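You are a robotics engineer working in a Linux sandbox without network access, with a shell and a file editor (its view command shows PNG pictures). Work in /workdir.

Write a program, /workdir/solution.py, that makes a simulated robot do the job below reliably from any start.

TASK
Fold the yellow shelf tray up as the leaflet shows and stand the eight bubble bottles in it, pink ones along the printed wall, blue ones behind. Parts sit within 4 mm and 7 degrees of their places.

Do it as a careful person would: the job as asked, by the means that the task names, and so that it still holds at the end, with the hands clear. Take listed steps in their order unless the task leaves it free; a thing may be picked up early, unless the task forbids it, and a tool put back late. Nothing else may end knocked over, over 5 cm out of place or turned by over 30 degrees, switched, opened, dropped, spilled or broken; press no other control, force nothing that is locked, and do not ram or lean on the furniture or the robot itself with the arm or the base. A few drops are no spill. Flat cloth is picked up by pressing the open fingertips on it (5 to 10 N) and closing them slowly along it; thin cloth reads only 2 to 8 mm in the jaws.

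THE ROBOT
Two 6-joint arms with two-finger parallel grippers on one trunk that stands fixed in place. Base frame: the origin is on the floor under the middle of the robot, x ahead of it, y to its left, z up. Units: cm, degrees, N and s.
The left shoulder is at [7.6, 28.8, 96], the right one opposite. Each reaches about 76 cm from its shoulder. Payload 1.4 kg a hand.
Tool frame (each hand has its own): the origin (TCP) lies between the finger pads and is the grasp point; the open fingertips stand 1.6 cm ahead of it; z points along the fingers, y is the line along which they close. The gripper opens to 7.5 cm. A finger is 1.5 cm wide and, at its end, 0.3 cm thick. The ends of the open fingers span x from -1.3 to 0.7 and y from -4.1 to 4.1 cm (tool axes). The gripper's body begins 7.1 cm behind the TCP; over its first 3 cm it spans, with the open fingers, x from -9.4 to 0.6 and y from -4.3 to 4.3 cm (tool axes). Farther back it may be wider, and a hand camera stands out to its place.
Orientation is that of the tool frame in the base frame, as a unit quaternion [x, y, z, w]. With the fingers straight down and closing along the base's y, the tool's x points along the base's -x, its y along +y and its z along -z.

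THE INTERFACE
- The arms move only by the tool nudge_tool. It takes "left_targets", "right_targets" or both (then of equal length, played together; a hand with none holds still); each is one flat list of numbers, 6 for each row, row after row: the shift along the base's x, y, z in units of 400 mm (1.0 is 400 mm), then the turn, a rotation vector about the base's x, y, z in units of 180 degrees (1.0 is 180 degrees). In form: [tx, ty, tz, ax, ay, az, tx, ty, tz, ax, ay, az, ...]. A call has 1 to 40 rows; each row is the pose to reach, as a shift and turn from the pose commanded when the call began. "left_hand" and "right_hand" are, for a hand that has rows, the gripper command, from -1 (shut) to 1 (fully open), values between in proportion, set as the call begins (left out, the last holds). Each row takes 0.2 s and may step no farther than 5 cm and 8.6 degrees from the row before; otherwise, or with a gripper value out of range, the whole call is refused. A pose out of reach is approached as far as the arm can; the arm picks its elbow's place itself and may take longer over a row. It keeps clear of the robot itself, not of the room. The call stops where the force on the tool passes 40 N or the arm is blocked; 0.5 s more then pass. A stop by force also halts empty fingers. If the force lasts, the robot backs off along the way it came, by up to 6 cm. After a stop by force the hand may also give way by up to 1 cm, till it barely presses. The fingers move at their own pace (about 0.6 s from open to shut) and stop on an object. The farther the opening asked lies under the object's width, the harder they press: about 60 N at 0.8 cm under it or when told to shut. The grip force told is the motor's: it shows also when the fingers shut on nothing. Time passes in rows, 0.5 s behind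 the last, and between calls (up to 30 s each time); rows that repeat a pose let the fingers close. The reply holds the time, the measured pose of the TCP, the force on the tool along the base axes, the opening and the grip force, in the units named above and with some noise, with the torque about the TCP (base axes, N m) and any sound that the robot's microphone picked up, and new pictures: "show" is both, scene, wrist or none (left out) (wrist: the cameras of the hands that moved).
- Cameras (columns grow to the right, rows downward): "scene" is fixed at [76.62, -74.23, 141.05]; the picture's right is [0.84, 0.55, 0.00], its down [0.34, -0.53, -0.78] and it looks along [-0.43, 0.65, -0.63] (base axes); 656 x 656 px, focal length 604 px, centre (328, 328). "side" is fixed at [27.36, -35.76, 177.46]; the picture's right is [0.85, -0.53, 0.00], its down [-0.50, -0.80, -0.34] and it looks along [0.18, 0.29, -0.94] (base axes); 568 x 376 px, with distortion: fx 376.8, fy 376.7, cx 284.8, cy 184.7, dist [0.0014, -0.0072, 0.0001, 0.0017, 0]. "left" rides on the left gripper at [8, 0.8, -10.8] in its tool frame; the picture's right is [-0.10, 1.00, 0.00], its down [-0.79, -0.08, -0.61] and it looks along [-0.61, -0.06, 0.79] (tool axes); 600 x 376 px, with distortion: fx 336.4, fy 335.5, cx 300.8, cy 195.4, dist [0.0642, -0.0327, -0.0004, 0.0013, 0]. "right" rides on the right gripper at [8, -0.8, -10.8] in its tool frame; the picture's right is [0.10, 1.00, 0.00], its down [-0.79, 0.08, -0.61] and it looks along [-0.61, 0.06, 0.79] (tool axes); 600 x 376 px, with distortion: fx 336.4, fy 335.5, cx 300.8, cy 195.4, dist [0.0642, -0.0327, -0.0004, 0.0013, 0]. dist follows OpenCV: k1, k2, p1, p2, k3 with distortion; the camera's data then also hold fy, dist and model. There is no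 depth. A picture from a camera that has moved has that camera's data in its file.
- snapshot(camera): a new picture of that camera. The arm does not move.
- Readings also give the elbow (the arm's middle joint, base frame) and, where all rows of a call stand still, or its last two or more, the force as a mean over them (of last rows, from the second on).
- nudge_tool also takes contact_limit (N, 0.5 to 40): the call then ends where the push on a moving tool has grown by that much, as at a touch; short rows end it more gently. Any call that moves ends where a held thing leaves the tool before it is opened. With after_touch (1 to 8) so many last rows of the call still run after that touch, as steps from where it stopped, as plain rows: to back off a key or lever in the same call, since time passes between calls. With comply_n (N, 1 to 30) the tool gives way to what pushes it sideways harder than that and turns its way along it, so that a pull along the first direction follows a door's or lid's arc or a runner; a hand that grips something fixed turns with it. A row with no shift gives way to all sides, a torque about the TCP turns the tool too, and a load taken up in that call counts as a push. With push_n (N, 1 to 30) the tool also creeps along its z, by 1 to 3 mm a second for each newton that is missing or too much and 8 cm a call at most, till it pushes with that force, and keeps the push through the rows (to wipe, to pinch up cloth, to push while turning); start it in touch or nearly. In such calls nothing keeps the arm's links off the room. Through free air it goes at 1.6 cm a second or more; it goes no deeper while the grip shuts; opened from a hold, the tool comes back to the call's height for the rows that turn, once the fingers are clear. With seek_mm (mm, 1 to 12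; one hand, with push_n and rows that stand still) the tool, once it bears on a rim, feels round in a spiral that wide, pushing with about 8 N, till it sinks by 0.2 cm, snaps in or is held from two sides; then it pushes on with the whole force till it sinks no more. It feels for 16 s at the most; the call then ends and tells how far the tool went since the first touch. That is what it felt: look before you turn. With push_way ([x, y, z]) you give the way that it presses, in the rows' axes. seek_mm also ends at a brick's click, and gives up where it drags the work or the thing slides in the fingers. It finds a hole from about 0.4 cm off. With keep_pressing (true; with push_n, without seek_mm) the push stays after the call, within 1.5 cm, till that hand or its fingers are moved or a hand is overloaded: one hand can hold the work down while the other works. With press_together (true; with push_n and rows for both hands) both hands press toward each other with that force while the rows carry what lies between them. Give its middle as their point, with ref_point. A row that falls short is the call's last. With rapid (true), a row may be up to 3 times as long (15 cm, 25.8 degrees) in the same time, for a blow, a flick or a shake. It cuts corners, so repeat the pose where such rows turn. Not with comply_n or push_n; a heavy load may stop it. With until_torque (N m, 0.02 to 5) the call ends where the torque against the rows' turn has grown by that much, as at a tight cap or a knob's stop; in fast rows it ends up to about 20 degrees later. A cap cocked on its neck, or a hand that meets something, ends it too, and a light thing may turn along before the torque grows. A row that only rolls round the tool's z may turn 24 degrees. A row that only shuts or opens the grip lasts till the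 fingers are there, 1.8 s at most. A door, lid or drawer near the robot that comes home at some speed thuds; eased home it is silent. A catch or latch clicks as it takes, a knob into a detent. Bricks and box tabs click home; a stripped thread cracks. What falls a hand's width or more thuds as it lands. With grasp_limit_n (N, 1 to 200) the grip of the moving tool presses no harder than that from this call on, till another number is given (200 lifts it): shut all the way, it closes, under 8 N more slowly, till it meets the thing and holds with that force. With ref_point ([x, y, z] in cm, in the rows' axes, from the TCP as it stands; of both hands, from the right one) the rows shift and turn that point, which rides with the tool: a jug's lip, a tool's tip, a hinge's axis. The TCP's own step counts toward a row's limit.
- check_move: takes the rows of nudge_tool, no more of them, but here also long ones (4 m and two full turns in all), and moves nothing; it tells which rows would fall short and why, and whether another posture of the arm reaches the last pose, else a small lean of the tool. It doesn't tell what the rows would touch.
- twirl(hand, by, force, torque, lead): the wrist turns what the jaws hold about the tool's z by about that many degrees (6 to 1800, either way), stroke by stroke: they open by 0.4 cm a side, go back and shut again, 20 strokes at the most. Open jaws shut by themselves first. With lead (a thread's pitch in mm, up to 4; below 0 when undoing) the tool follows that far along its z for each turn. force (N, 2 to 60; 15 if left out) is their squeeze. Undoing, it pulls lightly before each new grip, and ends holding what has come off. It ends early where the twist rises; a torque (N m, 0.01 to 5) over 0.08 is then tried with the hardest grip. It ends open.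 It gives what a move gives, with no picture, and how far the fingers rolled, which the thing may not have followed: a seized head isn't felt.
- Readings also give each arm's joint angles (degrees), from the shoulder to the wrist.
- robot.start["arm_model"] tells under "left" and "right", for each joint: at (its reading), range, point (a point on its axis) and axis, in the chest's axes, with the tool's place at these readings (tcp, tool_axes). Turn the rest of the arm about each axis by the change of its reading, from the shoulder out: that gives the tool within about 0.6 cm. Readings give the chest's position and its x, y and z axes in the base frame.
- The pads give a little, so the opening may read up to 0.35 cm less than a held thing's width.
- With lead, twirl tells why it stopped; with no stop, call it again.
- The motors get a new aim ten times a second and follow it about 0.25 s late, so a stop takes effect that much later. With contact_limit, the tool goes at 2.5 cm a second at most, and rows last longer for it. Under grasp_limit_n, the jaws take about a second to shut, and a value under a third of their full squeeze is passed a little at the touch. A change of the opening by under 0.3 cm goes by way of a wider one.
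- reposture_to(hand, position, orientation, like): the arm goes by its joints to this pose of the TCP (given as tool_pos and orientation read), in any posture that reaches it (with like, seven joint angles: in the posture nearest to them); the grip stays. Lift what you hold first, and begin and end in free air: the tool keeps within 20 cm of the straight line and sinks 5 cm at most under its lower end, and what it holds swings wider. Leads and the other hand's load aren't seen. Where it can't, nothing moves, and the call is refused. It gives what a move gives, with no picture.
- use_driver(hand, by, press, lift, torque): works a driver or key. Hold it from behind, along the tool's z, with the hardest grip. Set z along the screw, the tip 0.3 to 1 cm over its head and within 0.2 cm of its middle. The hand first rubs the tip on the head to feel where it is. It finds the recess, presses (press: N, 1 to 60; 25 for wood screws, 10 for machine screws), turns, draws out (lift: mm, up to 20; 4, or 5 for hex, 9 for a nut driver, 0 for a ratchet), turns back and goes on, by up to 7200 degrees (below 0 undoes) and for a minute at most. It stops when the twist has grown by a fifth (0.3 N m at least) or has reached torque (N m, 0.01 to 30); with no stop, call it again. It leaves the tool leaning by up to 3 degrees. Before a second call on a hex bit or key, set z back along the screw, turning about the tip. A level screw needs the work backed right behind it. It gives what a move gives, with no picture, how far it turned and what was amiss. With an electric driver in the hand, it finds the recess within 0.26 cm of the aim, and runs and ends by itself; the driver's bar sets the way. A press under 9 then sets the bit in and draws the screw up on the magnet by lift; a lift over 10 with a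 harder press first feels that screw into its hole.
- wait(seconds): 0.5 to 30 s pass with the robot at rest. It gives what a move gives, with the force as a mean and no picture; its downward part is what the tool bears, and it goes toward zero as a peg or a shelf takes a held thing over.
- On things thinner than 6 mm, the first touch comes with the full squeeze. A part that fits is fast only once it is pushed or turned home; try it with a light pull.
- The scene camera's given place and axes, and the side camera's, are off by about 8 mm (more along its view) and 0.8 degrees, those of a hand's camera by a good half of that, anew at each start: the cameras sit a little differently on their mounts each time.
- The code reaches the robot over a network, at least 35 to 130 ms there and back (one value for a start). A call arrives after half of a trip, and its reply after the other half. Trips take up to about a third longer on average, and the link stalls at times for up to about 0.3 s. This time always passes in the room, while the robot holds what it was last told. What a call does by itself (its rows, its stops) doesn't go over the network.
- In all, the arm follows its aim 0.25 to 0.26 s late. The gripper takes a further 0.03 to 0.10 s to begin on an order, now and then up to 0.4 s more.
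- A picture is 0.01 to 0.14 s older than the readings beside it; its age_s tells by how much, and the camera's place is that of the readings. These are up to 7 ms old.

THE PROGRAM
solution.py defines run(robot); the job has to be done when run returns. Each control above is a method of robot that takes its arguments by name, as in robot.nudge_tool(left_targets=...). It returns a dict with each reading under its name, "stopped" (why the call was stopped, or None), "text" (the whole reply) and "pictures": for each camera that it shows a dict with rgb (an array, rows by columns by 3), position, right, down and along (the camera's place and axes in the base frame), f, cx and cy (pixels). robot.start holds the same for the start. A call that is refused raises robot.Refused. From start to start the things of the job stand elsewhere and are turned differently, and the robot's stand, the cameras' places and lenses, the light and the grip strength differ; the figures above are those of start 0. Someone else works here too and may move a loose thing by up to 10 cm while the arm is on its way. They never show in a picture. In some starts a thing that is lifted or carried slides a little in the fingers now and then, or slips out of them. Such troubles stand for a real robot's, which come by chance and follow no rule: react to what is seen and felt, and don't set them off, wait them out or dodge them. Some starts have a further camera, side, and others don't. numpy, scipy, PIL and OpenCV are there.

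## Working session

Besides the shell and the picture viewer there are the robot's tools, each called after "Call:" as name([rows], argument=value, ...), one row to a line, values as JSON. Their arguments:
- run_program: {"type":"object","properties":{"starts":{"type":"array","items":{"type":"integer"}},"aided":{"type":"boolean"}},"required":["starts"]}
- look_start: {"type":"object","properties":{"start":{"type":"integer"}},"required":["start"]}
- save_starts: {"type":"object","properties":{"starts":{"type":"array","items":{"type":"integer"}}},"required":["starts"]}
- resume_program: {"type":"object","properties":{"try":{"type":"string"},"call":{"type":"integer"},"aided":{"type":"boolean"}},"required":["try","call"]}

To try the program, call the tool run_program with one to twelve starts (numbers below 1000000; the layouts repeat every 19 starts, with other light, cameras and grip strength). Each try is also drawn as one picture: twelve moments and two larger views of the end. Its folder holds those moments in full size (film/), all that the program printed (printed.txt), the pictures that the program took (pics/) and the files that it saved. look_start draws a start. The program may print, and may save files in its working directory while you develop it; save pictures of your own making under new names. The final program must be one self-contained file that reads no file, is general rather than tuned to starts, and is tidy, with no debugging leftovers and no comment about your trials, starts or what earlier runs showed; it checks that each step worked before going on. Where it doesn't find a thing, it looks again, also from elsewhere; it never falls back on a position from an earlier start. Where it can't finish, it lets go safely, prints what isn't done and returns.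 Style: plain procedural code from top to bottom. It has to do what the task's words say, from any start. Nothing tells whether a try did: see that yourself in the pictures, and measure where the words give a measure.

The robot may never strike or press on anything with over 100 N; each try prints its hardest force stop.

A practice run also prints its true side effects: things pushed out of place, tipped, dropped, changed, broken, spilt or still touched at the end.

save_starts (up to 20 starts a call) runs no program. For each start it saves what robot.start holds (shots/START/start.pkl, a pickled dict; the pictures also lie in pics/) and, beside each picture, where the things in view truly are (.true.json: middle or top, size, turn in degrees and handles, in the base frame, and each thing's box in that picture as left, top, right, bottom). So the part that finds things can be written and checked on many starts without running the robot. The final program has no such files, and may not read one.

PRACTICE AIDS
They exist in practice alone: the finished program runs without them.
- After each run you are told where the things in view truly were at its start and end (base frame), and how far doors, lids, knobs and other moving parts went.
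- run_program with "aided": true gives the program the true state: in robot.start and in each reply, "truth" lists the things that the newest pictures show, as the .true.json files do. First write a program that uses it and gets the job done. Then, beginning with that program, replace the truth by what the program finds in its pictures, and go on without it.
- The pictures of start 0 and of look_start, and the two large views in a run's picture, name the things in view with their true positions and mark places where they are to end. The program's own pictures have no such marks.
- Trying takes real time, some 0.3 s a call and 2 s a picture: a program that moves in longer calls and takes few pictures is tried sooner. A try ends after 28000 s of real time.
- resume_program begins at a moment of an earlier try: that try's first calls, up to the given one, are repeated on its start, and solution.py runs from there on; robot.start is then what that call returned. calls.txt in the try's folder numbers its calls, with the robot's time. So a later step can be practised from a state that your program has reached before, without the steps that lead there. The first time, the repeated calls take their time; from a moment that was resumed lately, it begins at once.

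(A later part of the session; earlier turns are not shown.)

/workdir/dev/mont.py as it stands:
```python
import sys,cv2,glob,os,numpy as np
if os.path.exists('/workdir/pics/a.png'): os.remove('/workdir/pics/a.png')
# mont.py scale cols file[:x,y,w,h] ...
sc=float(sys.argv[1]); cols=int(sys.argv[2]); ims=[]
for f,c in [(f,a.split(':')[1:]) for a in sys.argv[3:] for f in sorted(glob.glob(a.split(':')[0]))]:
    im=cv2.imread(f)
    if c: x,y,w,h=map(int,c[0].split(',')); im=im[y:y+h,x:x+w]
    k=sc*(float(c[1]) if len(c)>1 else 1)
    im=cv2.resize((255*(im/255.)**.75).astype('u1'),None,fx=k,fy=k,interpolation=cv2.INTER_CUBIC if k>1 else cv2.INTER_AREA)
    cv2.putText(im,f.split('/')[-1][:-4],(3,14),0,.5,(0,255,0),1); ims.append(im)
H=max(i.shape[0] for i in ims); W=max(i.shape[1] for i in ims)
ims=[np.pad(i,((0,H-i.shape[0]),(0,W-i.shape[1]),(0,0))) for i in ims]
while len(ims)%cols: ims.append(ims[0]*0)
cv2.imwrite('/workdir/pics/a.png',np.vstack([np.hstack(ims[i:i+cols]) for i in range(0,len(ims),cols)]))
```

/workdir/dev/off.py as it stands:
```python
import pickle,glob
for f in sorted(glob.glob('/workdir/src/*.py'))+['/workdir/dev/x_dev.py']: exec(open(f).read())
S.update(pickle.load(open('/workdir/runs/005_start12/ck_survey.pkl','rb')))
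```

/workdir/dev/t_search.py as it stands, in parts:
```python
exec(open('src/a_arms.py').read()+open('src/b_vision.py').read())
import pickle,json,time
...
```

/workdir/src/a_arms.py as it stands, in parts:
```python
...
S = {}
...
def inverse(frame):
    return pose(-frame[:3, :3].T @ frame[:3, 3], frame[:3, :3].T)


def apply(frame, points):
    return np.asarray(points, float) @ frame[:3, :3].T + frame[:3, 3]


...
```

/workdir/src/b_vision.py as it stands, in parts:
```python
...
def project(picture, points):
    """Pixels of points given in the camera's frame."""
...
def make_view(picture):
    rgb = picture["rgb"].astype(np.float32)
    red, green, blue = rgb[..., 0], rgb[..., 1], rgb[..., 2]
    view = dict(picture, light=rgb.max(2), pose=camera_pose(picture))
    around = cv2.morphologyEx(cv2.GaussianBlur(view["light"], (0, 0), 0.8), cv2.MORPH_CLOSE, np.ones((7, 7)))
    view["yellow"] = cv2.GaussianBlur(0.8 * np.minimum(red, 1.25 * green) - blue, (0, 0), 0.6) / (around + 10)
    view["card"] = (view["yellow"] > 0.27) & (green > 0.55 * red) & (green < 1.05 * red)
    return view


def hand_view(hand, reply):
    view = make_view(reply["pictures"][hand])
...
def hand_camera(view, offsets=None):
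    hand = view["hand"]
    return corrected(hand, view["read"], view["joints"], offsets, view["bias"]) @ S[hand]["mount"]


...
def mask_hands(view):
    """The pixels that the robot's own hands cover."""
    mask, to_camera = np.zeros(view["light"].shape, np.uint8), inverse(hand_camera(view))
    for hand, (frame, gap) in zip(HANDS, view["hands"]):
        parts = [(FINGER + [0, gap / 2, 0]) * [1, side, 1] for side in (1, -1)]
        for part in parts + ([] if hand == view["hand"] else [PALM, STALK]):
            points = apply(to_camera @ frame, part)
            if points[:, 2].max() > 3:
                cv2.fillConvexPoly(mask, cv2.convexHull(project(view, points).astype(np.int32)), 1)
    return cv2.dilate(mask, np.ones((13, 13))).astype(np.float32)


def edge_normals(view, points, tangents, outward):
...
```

Call:
run_program(starts=[5,7,17,4])

```text
start 5: the program ran to its end; ended at 62 s after 38 calls; force stops 0; side effects: none; picture: runs/090_start5/film.png
truly, at the start (base frame, cm): yellow shelf tray middle [31.8, 4.7, 74.1], turned -99.0 degrees; small bubble bottle middle [20.5, 18.7, 79.9], turned 11.0 degrees; small bubble bottle middle [27.7, -31.1, 79.9], turned 19.0 degrees; small bubble bottle middle [42.5, 30.4, 79.9], turned 26.0 degrees; small bubble bottle middle [22.9, -41.5, 79.9], turned 67.0 degrees; small bubble bottle middle [35.6, -28.0, 79.9], turned -17.0 degrees; small bubble bottle middle [28.9, 32.7, 79.9], turned -12.0 degrees; small bubble bottle middle [50.2, -37.7, 79.9], turned 52.0 degrees; small bubble bottle middle [47.6, 39.1, 79.9], turned 43.0 degrees; yellow shelf tray left outer wall middle [33.8, 17.6, 74.1], turned to 0.0 degrees (shut 90.0, open 0.0); yellow shelf tray left front ear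 middle [26.0, 18.3, 74.1], turned to -0.0 degrees (shut 90.0, open 0.0); yellow shelf tray left wall top middle [34.2, 20.3, 74.1], turned to -0.0 degrees (shut 90.0, open 0.0); yellow shelf tray left inner wall middle [34.6, 23.0, 74.1], turned to -0.0 degrees (shut 90.0, open 0.0); yellow shelf tray front wall middle [24.0, 5.9, 74.1], turned to -0.0 degrees (shut 90.0, open 0.0); yellow shelf tray left back ear middle [41.4, 16.0, 74.1], turned to 0.0 degrees (shut 90.0, open 0.0); yellow shelf tray back wall middle [39.6, 3.5, 74.1], turned to -0.0 degrees (shut 90.0, open 0.0)
truly, at the end (base frame, cm): yellow shelf tray middle [31.8, 4.7, 74.1], turned -99.0 degrees; small bubble bottle middle [20.5, 18.7, 79.9], turned 11.0 degrees; small bubble bottle middle [27.7, -31.1, 79.9], turned 19.0 degrees; small bubble bottle middle [42.5, 30.4, 79.9], turned 26.0 degrees; small bubble bottle middle [22.9, -41.5, 79.9], turned 67.0 degrees; small bubble bottle middle [35.6, -28.0, 79.9], turned -17.0 degrees; small bubble bottle middle [28.9, 32.7, 79.9], turned -12.0 degrees; small bubble bottle middle [50.2, -37.7, 79.9], turned 52.0 degrees; small bubble bottle middle [47.6, 39.1, 79.9], turned 43.0 degrees; yellow shelf tray left inner wall middle [34.6, 23.0, 74.1], turned to -0.0 degrees (shut 90.0, open 0.0); yellow shelf tray left wall top middle [34.2, 20.3, 74.1], turned to -0.0 degrees (shut 90.0, open 0.0); yellow shelf tray left front ear middle [26.0, 18.3, 74.1], turned to -0.0 degrees (shut 90.0, open 0.0); yellow shelf tray left outer wall middle [33.8, 17.6, 74.1], turned to 0.0 degrees (shut 90.0, open 0.0); yellow shelf tray right inner wall middle [29.0, -13.6, 74.1], turned to -0.0 degrees (shut 90.0, open 0.0); yellow shelf tray right wall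 top middle [29.4, -10.9, 74.1], turned to -0.0 degrees (shut 90.0, open 0.0); yellow shelf tray left back ear middle [41.4, 16.0, 74.1], turned to 0.0 degrees (shut 90.0, open 0.0)
truly, parts that move: yellow shelf tray left outer wall turns from 90 (shut) to 0 (open) degrees: 0 at the start, 0 to 0 on the way, 0 at the end; yellow shelf tray left front ear turns from 90 (shut) to 0 (open) degrees: -0 at the start, -0 to -0 on the way, -0 at the end; yellow shelf tray left wall top turns from 90 (shut) to 0 (open) degrees: -0 at the start, -0 to -0 on the way, -0 at the end; yellow shelf tray left inner wall turns from 90 (shut) to 0 (open) degrees: -0 at the start, -0 to -0 on the way, -0 at the end; yellow shelf tray front wall turns from 90 (shut) to 0 (open) degrees: -0 at the start, -0 to -0 on the way, -0 at the end; yellow shelf tray left back ear turns from 90 (shut) to 0 (open) degrees: 0 at the start, 0 to 0 on the way, 0 at the end; yellow shelf tray back wall turns from 90 (shut) to 0 (open) degrees: -0 at the start, -0 to -0 on the way, -0 at the end; yellow shelf tray right inner wall turns from 90 (shut) to 0 (open) degrees: -0 at the start, -0 to -0 on the way, -0 at the end
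left [  7.81   0.9  -10.1 ] 48
right [  7.26  -0.81 -10.09] 48
[31.5  5.  -7.5] 1.015795111656189
117 119; 110 132; 112 114; 130 131; 113 115; 101 120; 112 113; 128 129; rms 0.3786595194506824 [31.24  4.31 -9.01] [ 0.53 -0.54  0.91 -0.11 -0.33  0.68  1.  ] [-1.06 -0.19  0.99  2.2   0.88  3.12  1.11]

checkpoint survey call 38

start 7: the program ran to its end; ended at 64 s after 38 calls; force stops 0; side effects: none; picture: runs/090_start7/film.png
truly, at the start (base frame, cm): yellow shelf tray middle [37.9, 13.0, 74.1], turned -66.0 degrees; small bubble bottle middle [26.8, 35.5, 79.9], turned 19.0 degrees; small bubble bottle middle [32.6, -17.4, 79.9], turned -2.0 degrees; small bubble bottle middle [34.9, 52.3, 79.9], turned 23.0 degrees; small bubble bottle middle [28.8, -27.5, 79.9], turned 76.0 degrees; small bubble bottle middle [45.3, -17.2, 79.9], turned -61.0 degrees; small bubble bottle middle [29.7, 42.5, 79.9], turned -13.0 degrees; small bubble bottle middle [49.4, -33.4, 79.9], turned 26.0 degrees; small bubble bottle middle [46.8, 42.5, 79.9], turned -63.0 degrees; yellow shelf tray left outer wall middle [32.6, 24.8, 74.1], turned to 0.0 degrees (shut 90.0, open 0.0); yellow shelf tray left wall top middle [31.5, 27.4, 74.1], turned to -0.0 degrees (shut 90.0, open 0.0); yellow shelf tray left inner wall middle [30.3, 29.9, 74.1], turned to -0.0 degrees (shut 90.0, open 0.0); yellow shelf tray left front ear middle [25.7, 21.3, 74.1], turned to -0.0 degrees (shut 90.0, open 0.0); yellow shelf tray left back ear middle [39.9, 27.6, 74.1], turned to 0.0 degrees (shut 90.0, open 0.0); yellow shelf tray front wall middle [30.6, 9.8, 74.1], turned to -0.0 degrees (shut 90.0, open 0.0); yellow shelf tray back wall middle [45.1, 16.2, 74.1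], turned to -0.0 degrees (shut 90.0, open 0.0)
truly, at the end (base frame, cm): yellow shelf tray middle [37.9, 13.0, 74.1], turned -66.0 degrees; small bubble bottle middle [26.8, 35.5, 79.9], turned 19.0 degrees; small bubble bottle middle [32.6, -17.4, 79.9], turned -2.0 degrees; small bubble bottle middle [34.9, 52.3, 79.9], turned 23.0 degrees; small bubble bottle middle [28.8, -27.5, 79.9], turned 76.0 degrees; small bubble bottle middle [45.3, -17.2, 79.9], turned -61.0 degrees; small bubble bottle middle [29.7, 42.5, 79.9], turned -13.0 degrees; small bubble bottle middle [49.4, -33.4, 79.9], turned 26.0 degrees; small bubble bottle middle [46.8, 42.5, 79.9], turned -63.0 degrees; yellow shelf tray left inner wall middle [30.3, 29.9, 74.1], turned to -0.0 degrees (shut 90.0, open 0.0); yellow shelf tray left wall top middle [31.5, 27.4, 74.1], turned to -0.0 degrees (shut 90.0, open 0.0); yellow shelf tray left outer wall middle [32.6, 24.8, 74.1], turned to 0.0 degrees (shut 90.0, open 0.0); yellow shelf tray left front ear middle [25.7, 21.3, 74.1], turned to -0.0 degrees (shut 90.0, open 0.0); yellow shelf tray left back ear middle [39.9, 27.6, 74.1], turned to 0.0 degrees (shut 90.0, open 0.0); yellow shelf tray front wall middle [30.6, 9.8, 74.1], turned to -0.0 degrees (shut 90.0, open 0.0); yellow shelf tray back wall middle [45.1, 16.2, 74.1], turned to -0.0 degrees (shut 90.0, open 0.0)
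truly, parts that move: yellow shelf tray left outer wall turns from 90 (shut) to 0 (open) degrees: 0 at the start, 0 to 0 on the way, 0 at the end; yellow shelf tray left wall top turns from 90 (shut) to 0 (open) degrees: -0 at the start, -0 to -0 on the way, -0 at the end; yellow shelf tray left inner wall turns from 90 (shut) to 0 (open) degrees: -0 at the start, -0 to -0 on the way, -0 at the end; yellow shelf tray left front ear turns from 90 (shut) to 0 (open) degrees: -0 at the start, -0 to -0 on the way, -0 at the end; yellow shelf tray left back ear turns from 90 (shut) to 0 (open) degrees: 0 at the start, 0 to 0 on the way, 0 at the end; yellow shelf tray front wall turns from 90 (shut) to 0 (open) degrees: -0 at the start, -0 to -0 on the way, -0 at the end; yellow shelf tray back wall turns from 90 (shut) to 0 (open) degrees: -0 at the start, -0 to -0 on the way, -0 at the end; yellow shelf tray right front ear turns from 90 (shut) to 0 (open) degrees: 0 at the start, 0 to 0 on the way, 0 at the end
left [  7.76   1.21 -10.48] 48
right [  7.95  -0.59 -10.74] 48
[38.5 12.5 21. ] 1.0150585174560547
109 111; 116 125; 105 105; 125 126; 55 56; 105 117; 126 130; 118 119; rms 0.8104717187922166 [37.78 14.1  25.92] [-1.69  0.06  0.23  1.39  0.84 -0.22  1.04] [ 2.03 -0.1   0.65 -3.52  0.94 -2.25  0.98]

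checkpoint survey call 38

start 17: the program ran to its end; ended at 64 s after 38 calls; force stops 0; side effects: none; picture: runs/090_start17/film.png
truly, at the start (base frame, cm): yellow shelf tray middle [51.9, -10.3, 74.1], turned -89.0 degrees; small bubble bottle middle [42.8, 19.6, 79.9], turned 73.0 degrees; small bubble bottle middle [41.8, -38.3, 79.9], turned 18.0 degrees; small bubble bottle middle [37.8, 31.7, 79.9], turned 5.0 degrees; small bubble bottle middle [46.4, -52.6, 79.9], turned 73.0 degrees; small bubble bottle middle [49.1, -38.1, 79.9], turned -24.0 degrees; small bubble bottle middle [60.8, 14.3, 79.9], turned -23.0 degrees; small bubble bottle middle [62.7, -47.3, 79.9], turned 112.0 degrees; small bubble bottle middle [44.7, 26.9, 79.9], turned 32.0 degrees; yellow shelf tray left front ear middle [43.9, 2.1, 74.1], turned to -0.0 degrees (shut 90.0, open 0.0); yellow shelf tray left inner wall middle [51.5, 8.2, 74.1], turned to -0.0 degrees (shut 90.0, open 0.0); yellow shelf tray left wall top middle [51.6, 5.5, 74.1], turned to -0.0 degrees (shut 90.0, open 0.0); yellow shelf tray left outer wall middle [51.6, 2.7, 74.1], turned to 0.0 degrees (shut 90.0, open 0.0); yellow shelf tray front wall middle [43.9, -10.4, 74.1], turned to -0.0 degrees (shut 90.0, open 0.0); yellow shelf tray left back ear middle [59.4, 2.4, 74.1], turned to 0.0 degrees (shut 90.0, open 0.0); yellow shelf tray back wall middle [59.8, -10.1, 74.1], turned to -0.0 degrees (shut 90.0, open 0.0)
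truly, at the end (base frame, cm): yellow shelf tray middle [51.9, -10.3, 74.1], turned -89.0 degrees; small bubble bottle middle [42.8, 19.6, 79.9], turned 73.0 degrees; small bubble bottle middle [41.8, -38.3, 79.9], turned 18.0 degrees; small bubble bottle middle [37.8, 31.7, 79.9], turned 5.0 degrees; small bubble bottle middle [46.4, -52.6, 79.9], turned 73.0 degrees; small bubble bottle middle [49.1, -38.1, 79.9], turned -24.0 degrees; small bubble bottle middle [60.8, 14.3, 79.9], turned -23.0 degrees; small bubble bottle middle [62.7, -47.3, 79.9], turned 112.0 degrees; small bubble bottle middle [44.7, 26.9, 79.9], turned 32.0 degrees; yellow shelf tray right front ear middle [44.3, -23.0, 74.1], turned to 0.0 degrees (shut 90.0, open 0.0); yellow shelf tray right inner wall middle [52.2, -28.8, 74.1], turned to -0.0 degrees (shut 90.0, open 0.0); yellow shelf tray right wall top middle [52.1, -26.1, 74.1], turned to -0.0 degrees (shut 90.0, open 0.0); yellow shelf tray right outer wall middle [52.1, -23.3, 74.1], turned to 0.0 degrees (shut 90.0, open 0.0); yellow shelf tray front wall middle [43.9, -10.4, 74.1], turned to -0.0 degrees (shut 90.0, open 0.0); yellow shelf tray right back ear middle [59.8, -22.7, 74.1], turned to -0.0 degrees (shut 90.0, open 0.0); yellow shelf tray left inner wall middle [51.5, 8.2, 74.1], turned to -0.0 degrees (shut 90.0, open 0.0)
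truly, parts that move: yellow shelf tray left front ear turns from 90 (shut) to 0 (open) degrees: -0 at the start, -0 to -0 on the way, -0 at the end; yellow shelf tray left inner wall turns from 90 (shut) to 0 (open) degrees: -0 at the start, -0 to -0 on the way, -0 at the end; yellow shelf tray left wall top turns from 90 (shut) to 0 (open) degrees: -0 at the start, -0 to -0 on the way, -0 at the end; yellow shelf tray left outer wall turns from 90 (shut) to 0 (open) degrees: 0 at the start, 0 to 0 on the way, 0 at the end; yellow shelf tray front wall turns from 90 (shut) to 0 (open) degrees: -0 at the start, -0 to -0 on the way, -0 at the end; yellow shelf tray left back ear turns from 90 (shut) to 0 (open) degrees: 0 at the start, 0 to 0 on the way, 0 at the end; yellow shelf tray back wall turns from 90 (shut) to 0 (open) degrees: -0 at the start, -0 to -0 on the way, -0 at the end; yellow shelf tray right front ear turns from 90 (shut) to 0 (open) degrees: 0 at the start, 0 to 0 on the way, 0 at the end
left [  8.37   0.33 -10.46] 48
right [  8.23  -0.77 -10.86] 48
[ 52. -10.   0.] 0.9833542704582214
47 47; 122 131; 115 117; 113 115; 77 79; 114 122; 124 130; 125 127; rms 1.0972036548636726 [ 51.97 -10.28   1.15] [-0.    0.05  0.32 -0.49  0.03 -3.55  1.07] [-0.2  -0.46  0.92 -0.99 -0.34 -0.08  0.95]

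checkpoint survey call 38

start 4: the program ran to its end; ended at 55 s after 33 calls; force stops 1, the hardest at 40 N; side effects: none; picture: runs/090_start4/film.png
truly, at the start (base frame, cm): yellow shelf tray middle [48.9, 7.8, 74.1], turned -65.0 degrees; small bubble bottle middle [36.8, 36.1, 79.9], turned 3.0 degrees; small bubble bottle middle [40.0, -19.9, 79.9], turned 102.0 degrees; small bubble bottle middle [40.9, 49.3, 79.9], turned 117.0 degrees; small bubble bottle middle [44.9, -38.5, 79.9], turned 76.0 degrees; small bubble bottle middle [52.0, -22.8, 79.9], turned -81.0 degrees; small bubble bottle middle [58.7, 30.4, 79.9], turned 2.0 degrees; small bubble bottle middle [57.6, -32.4, 79.9], turned -15.0 degrees; small bubble bottle middle [62.1, 38.5, 79.9], turned 36.0 degrees; yellow shelf tray left inner wall middle [41.0, 24.6, 74.1], turned to -0.0 degrees (shut 90.0, open 0.0); yellow shelf tray left wall top middle [42.2, 22.1, 74.1], turned to -0.0 degrees (shut 90.0, open 0.0); yellow shelf tray left outer wall middle [43.4, 19.6, 74.1], turned to 0.0 degrees (shut 90.0, open 0.0); yellow shelf tray left front ear middle [36.5, 15.9, 74.1], turned to -0.0 degrees (shut 90.0, open 0.0)
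truly, at the end (base frame, cm): yellow shelf tray middle [48.9, 7.8, 74.1], turned -65.0 degrees; small bubble bottle middle [36.8, 36.1, 79.9], turned 3.0 degrees; small bubble bottle middle [40.0, -19.9, 79.9], turned 102.0 degrees; small bubble bottle middle [40.9, 49.3, 79.9], turned 117.0 degrees; small bubble bottle middle [44.9, -38.5, 79.9], turned 76.0 degrees; small bubble bottle middle [52.0, -22.8, 79.9], turned -81.0 degrees; small bubble bottle middle [58.7, 30.4, 79.9], turned 2.0 degrees; small bubble bottle middle [57.6, -32.4, 79.9], turned -15.0 degrees; small bubble bottle middle [62.1, 38.5, 79.9], turned 36.0 degrees; yellow shelf tray front wall middle [41.7, 4.4, 74.1], turned to -0.0 degrees (shut 90.0, open 0.0); yellow shelf tray back wall middle [56.1, 11.1, 74.1], turned to -0.0 degrees (shut 90.0, open 0.0); yellow shelf tray right outer wall middle [54.4, -4.0, 74.1], turned to 0.0 degrees (shut 90.0, open 0.0); yellow shelf tray right front ear middle [47.1, -6.9, 74.1], turned to 0.0 degrees (shut 90.0, open 0.0); yellow shelf tray right wall top middle [55.6, -6.5, 74.1], turned to -0.0 degrees (shut 90.0, open 0.0); yellow shelf tray right back ear middle [61.2, -0.3, 74.1], turned to -0.0 degrees (shut 90.0, open 0.0); yellow shelf tray left outer wall middle [43.4, 19.6, 74.1], turned to 0.0 degrees (shut 90.0, open 0.0)
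truly, parts that move: yellow shelf tray left inner wall turns from 90 (shut) to 0 (open) degrees: -0 at the start, -0 to -0 on the way, -0 at the end; yellow shelf tray left wall top turns from 90 (shut) to 0 (open) degrees: -0 at the start, -0 to -0 on the way, -0 at the end; yellow shelf tray left outer wall turns from 90 (shut) to 0 (open) degrees: 0 at the start, 0 to 0 on the way, 0 at the end; yellow shelf tray left front ear turns from 90 (shut) to 0 (open) degrees: -0 at the start, -0 to -0 on the way, -0 at the end; yellow shelf tray left back ear turns from 90 (shut) to 0 (open) degrees: 0 at the start, 0 to 0 on the way, 0 at the end; yellow shelf tray front wall turns from 90 (shut) to 0 (open) degrees: -0 at the start, -0 to -0 on the way, -0 at the end; yellow shelf tray right front ear turns from 90 (shut) to 0 (open) degrees: 0 at the start, 0 to 0 on the way, 0 at the end; yellow shelf tray back wall turns from 90 (shut) to 0 (open) degrees: -0 at the start, -0 to -0 on the way, -0 at the end
left [  8.01   0.89 -11.35] 48
right [  8.01  -0.59 -10.62] 48
[49.5  9.  28.5] 1.0085338354110718
106 108; 103 121; 110 111; 121 122; 46 48; 49 61; 
  STOP call 33 stopped in row 7 (right hand): the force on the tool passed its limit at 40 N (the readings are from after the stop); the commanded pose is now the measured one
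TROUBLE stopped in row 7 (right hand): the force on the tool passed its limit at 40 N (the readings are from after the stop); the commanded pose is now the measured one
```

```bash
cd /workdir && tail -5 runs/090_start4/calls.txt | cut -c1-400; ls runs/090_start4/film runs/090_start4/pics | tr '\n' ' '; python3 dev/mont.py 1 2 runs/090_start4/film/1[12]*.png runs/090_start4/pics/03[02]_right.png
```

```text
29 48.9 s nudge_tool
30 49.7 s nudge_tool
31 52.0 s nudge_tool
32 52.8 s nudge_tool
33 55.3 s nudge_tool
runs/090_start4/film: 00_0s.png 01_5s.png 02_12s.png 03_18s.png 04_23s.png 05_30s.png 06_30s.png 07_36s.png 08_43s.png 09_49s.png 10_55s.png 11_55s.png  runs/090_start4/pics: 000_left.json 000_left.png 000_right.json 000_right.png 000_scene.json 000_scene.png 000_side.json 000_side.png 003_left.json 003_left.png 006_left.json 006_left.png 008_left.json 008_left.png 011_left.json 011_left.png 014_right.json 014_right.png 017_right.json 017_right.png 020_right.json 020_right.png 022_right.json 022_right.png 026_left.json 026_left.png 029_left.json 029_left.png 031_left.json 031_left.png 034_left.json 034_left.png 038_right.json 038_right.png 040_right.json 040_right.png 
```

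View /workdir/runs/090_start4/film.png

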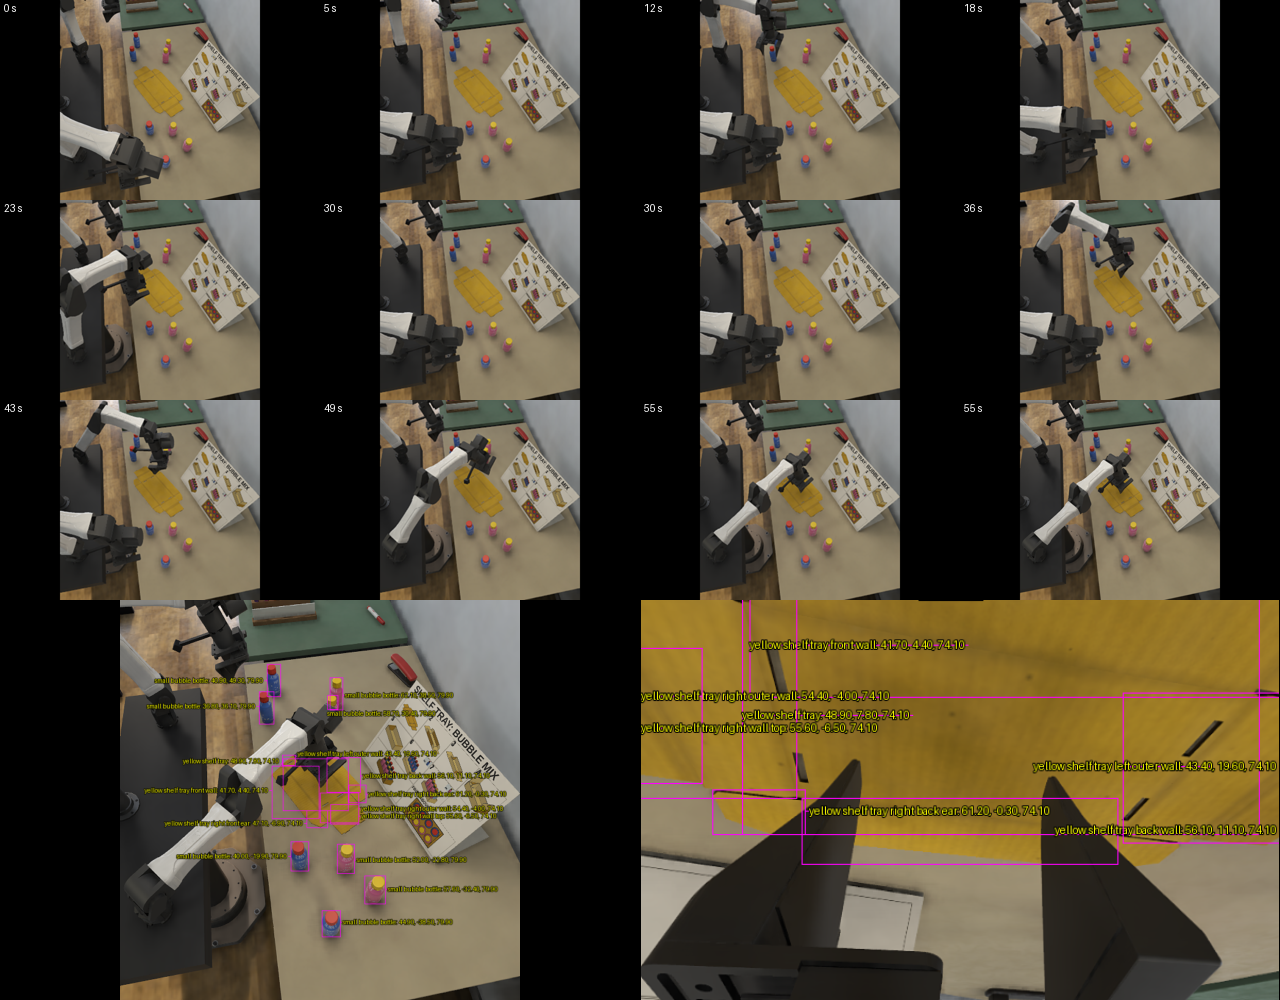

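```bash
cd /workdir && python3 dev/mont.py 0.66 4 'runs/090_start7/pics/0[012][1-9]_*t.png' runs/090_start7/pics/020_right.png && ls runs/090_start7/pics/*.png | tr '\n' ' '
```

```text
runs/090_start7/pics/000_left.png runs/090_start7/pics/000_right.png runs/090_start7/pics/000_scene.png runs/090_start7/pics/000_side.png runs/090_start7/pics/003_left.png runs/090_start7/pics/006_left.png runs/090_start7/pics/008_left.png runs/090_start7/pics/011_left.png runs/090_start7/pics/014_right.png runs/090_start7/pics/017_right.png runs/090_start7/pics/020_right.png runs/090_start7/pics/022_right.png runs/090_start7/pics/026_left.png runs/090_start7/pics/029_left.png runs/090_start7/pics/031_left.png runs/090_start7/pics/034_left.png runs/090_start7/pics/038_right.png runs/090_start7/pics/040_right.png runs/090_start7/pics/043_right.png runs/090_start7/pics/045_right.png runs/090_start7/pics/048_scene.png 
```

View /workdir/pics/a.png

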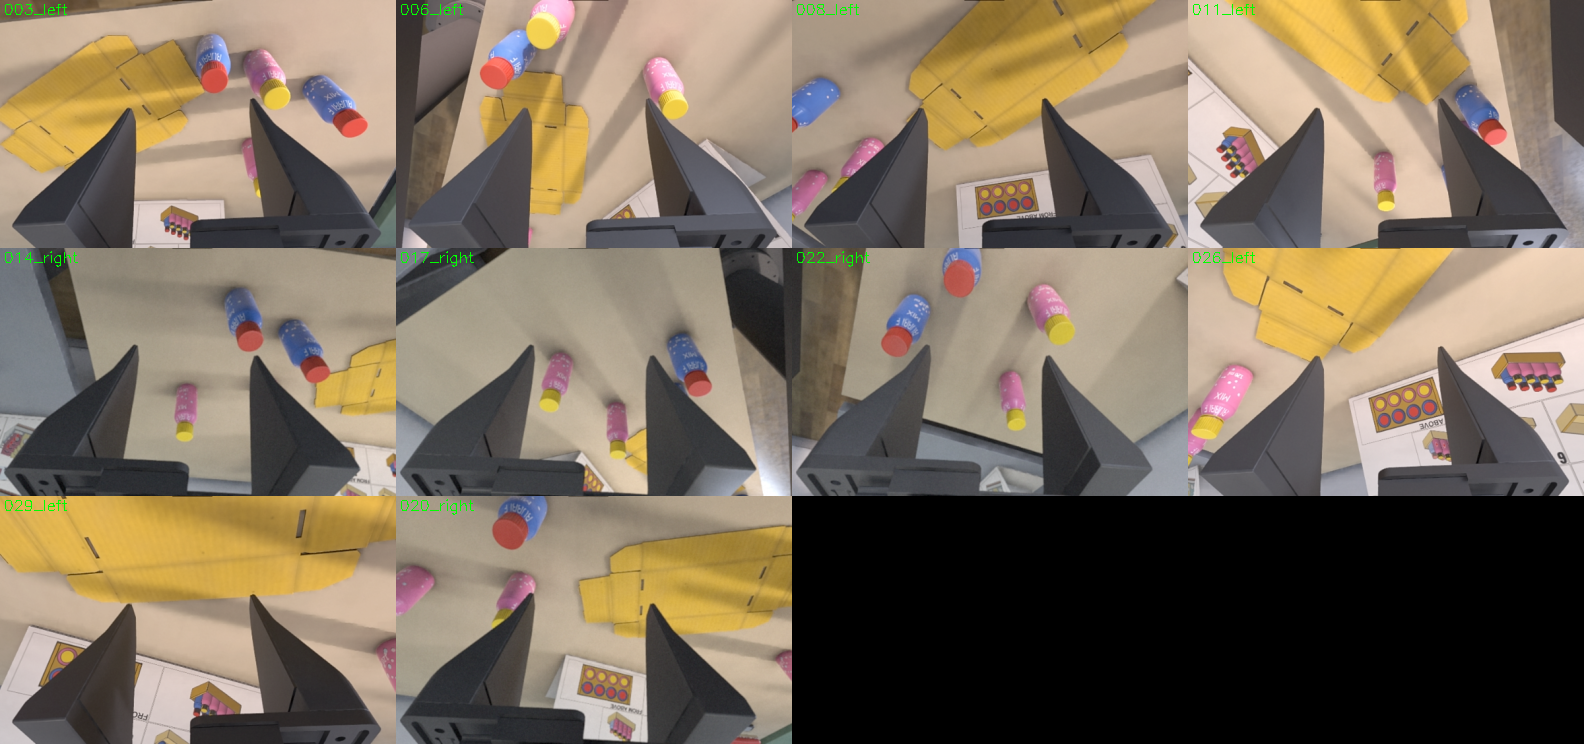

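```bash
cd /workdir && cat > dev/sv.py <<'E'
exec(open('/workdir/dev/off.py').read())
import sys,time; sys.path.insert(0,'/workdir/dev'); from lay import layout
def load(path):
    V,st,t=pickle.load(open(path,'rb')); S.update(st); out=[]
    for v in V:
        w=make_view(v)
        if 'hand' in w: w['covered']=mask_hands(w); w['camera']=hand_camera(w)
        out.append(w)
    return out
E
cat > dev/t5.py <<'E'
exec(open('/workdir/dev/sv.py').read())
ims=[]
for n,idx in ((17,(0,4,5)),(7,(0,1,6)),(5,(0,3,7))):
    V=load(f'runs/090_start{n}/v_survey.pkl')
    for i in idx:
        v=V[i]; rgb=cv2.GaussianBlur(v['rgb'].astype('f4'),(0,0),1.5)+2; L=np.log(rgb)
        a=L[...,0]-L[...,2]; b=2*L[...,1]-L[...,0]-L[...,2]
        m=(v['covered']<.5)&(a>0)&(a<.6); a0,b0=np.median(a[m]),np.median(b[m]); print(n,i,a0,b0)
        im=np.dstack([128+(b-b0)*600,128+0*a,128+(a-a0)*600]).clip(0,255).astype('u1'); im[v['covered']>.5]//=3
        ims.append(cv2.resize(np.hstack([v['rgb'][...,::-1],im]),None,fx=.45,fy=.45,interpolation=cv2.INTER_AREA))
cv2.imwrite('pics/a.png',np.vstack([np.hstack(ims[i:i+3]) for i in range(0,9,3)]))
E
python3 dev/t5.py
```

```text
17 0 0.2325244 0.05714512
17 4 0.27624047 0.049563408
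17 5 0.26034904 0.018326998
7 0 0.33399582 -0.0050730705
7 1 0.33614445 -0.0047215223
7 6 0.29414082 0.061014652
5 0 0.2371974 0.048099995
5 3 0.23789048 0.04569459
5 7 0.2442832 0.068282604
```

View /workdir/pics/a.png

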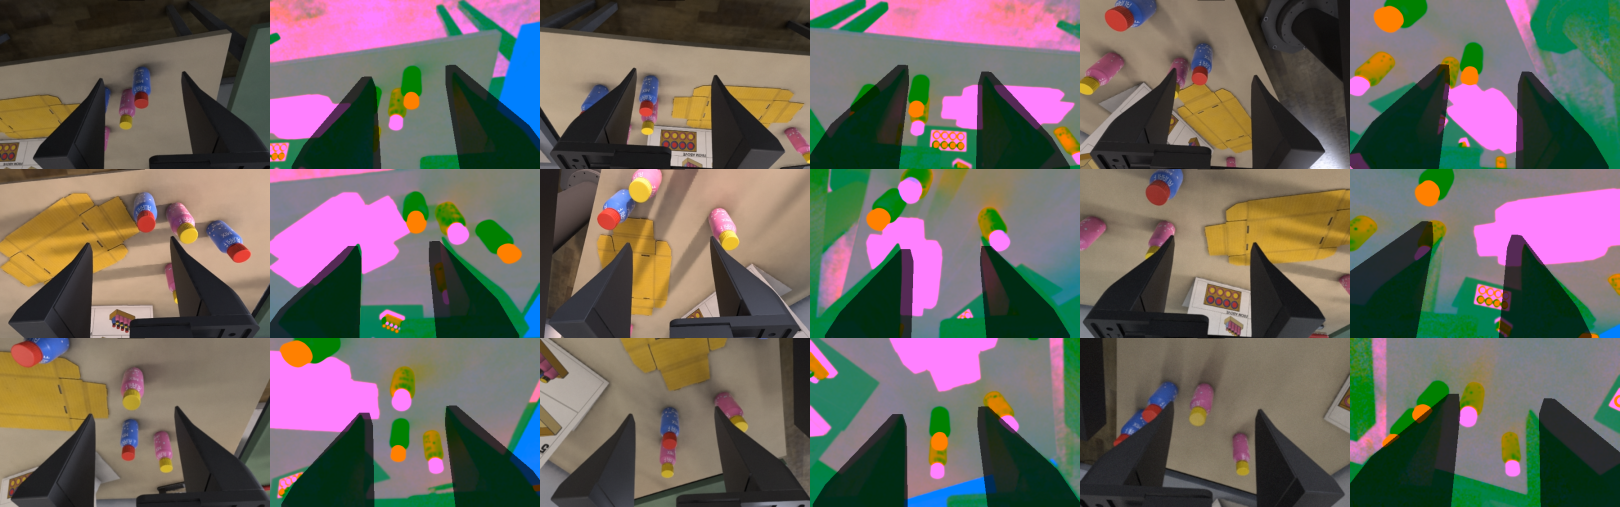

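```bash
cd /workdir && python3 - <<'E'
s=open('src/b_vision.py').read()
s=s.replace('''    view["card"] = (view["yellow"] > 0.27) & (green > 0.55 * red) & (green < 1.05 * red)
''','''    view["card"] = (view["yellow"] > 0.27) & (green > 0.55 * red) & (green < 1.05 * red)
    for colour, strength in (("blue", blue - red), ("pink", np.minimum(red, 1.6 * blue) - green),
                             ("red", red - 0.5 * blue - np.maximum(green, blue))):
        view[colour] = cv2.GaussianBlur(strength / (view["light"] + 15), (0, 0), 0.7)
''')
s=s.replace('''                cv2.fillConvexPoly(mask, cv2.convexHull(project(view, points).astype(np.int32)), 1)
''','''                cv2.fillConvexPoly(mask, cv2.convexHull(project(view, points).astype(np.int32)), 1)
    knuckles = apply(inverse(S[view["hand"]]["mount"]), [(0.8, y, -6.6) for y in (-6, 6)])
    mask[int(project(view, knuckles)[:, 1].min()):] = 1
''')
open('src/b_vision.py','w').write(s)
E
cat > dev/t5.py <<'E'
exec(open('/workdir/dev/sv.py').read())
ims=[]
for n,idx in ((17,(0,5)),(7,(0,4,1)),(5,(3,))):
    V=load(f'runs/090_start{n}/v_survey.pkl')
    for i in idx:
        v=V[i]; c=v['covered']>.5
        im=[np.dstack([np.clip(v[k]*500,0,255)]*3).astype('u1') for k in('blue','pink','red','yellow')]
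        o=v['rgb'][...,::-1].copy(); o[c&~ndimage.binary_erosion(c,iterations=2)]=(0,255,0)
        ims.append(cv2.resize(np.hstack([o]+im),None,fx=.5,fy=.5,interpolation=cv2.INTER_AREA))
cv2.imwrite('pics/a.png',np.vstack(ims))
E
python3 dev/t5.py
```

```text
(no output)
```

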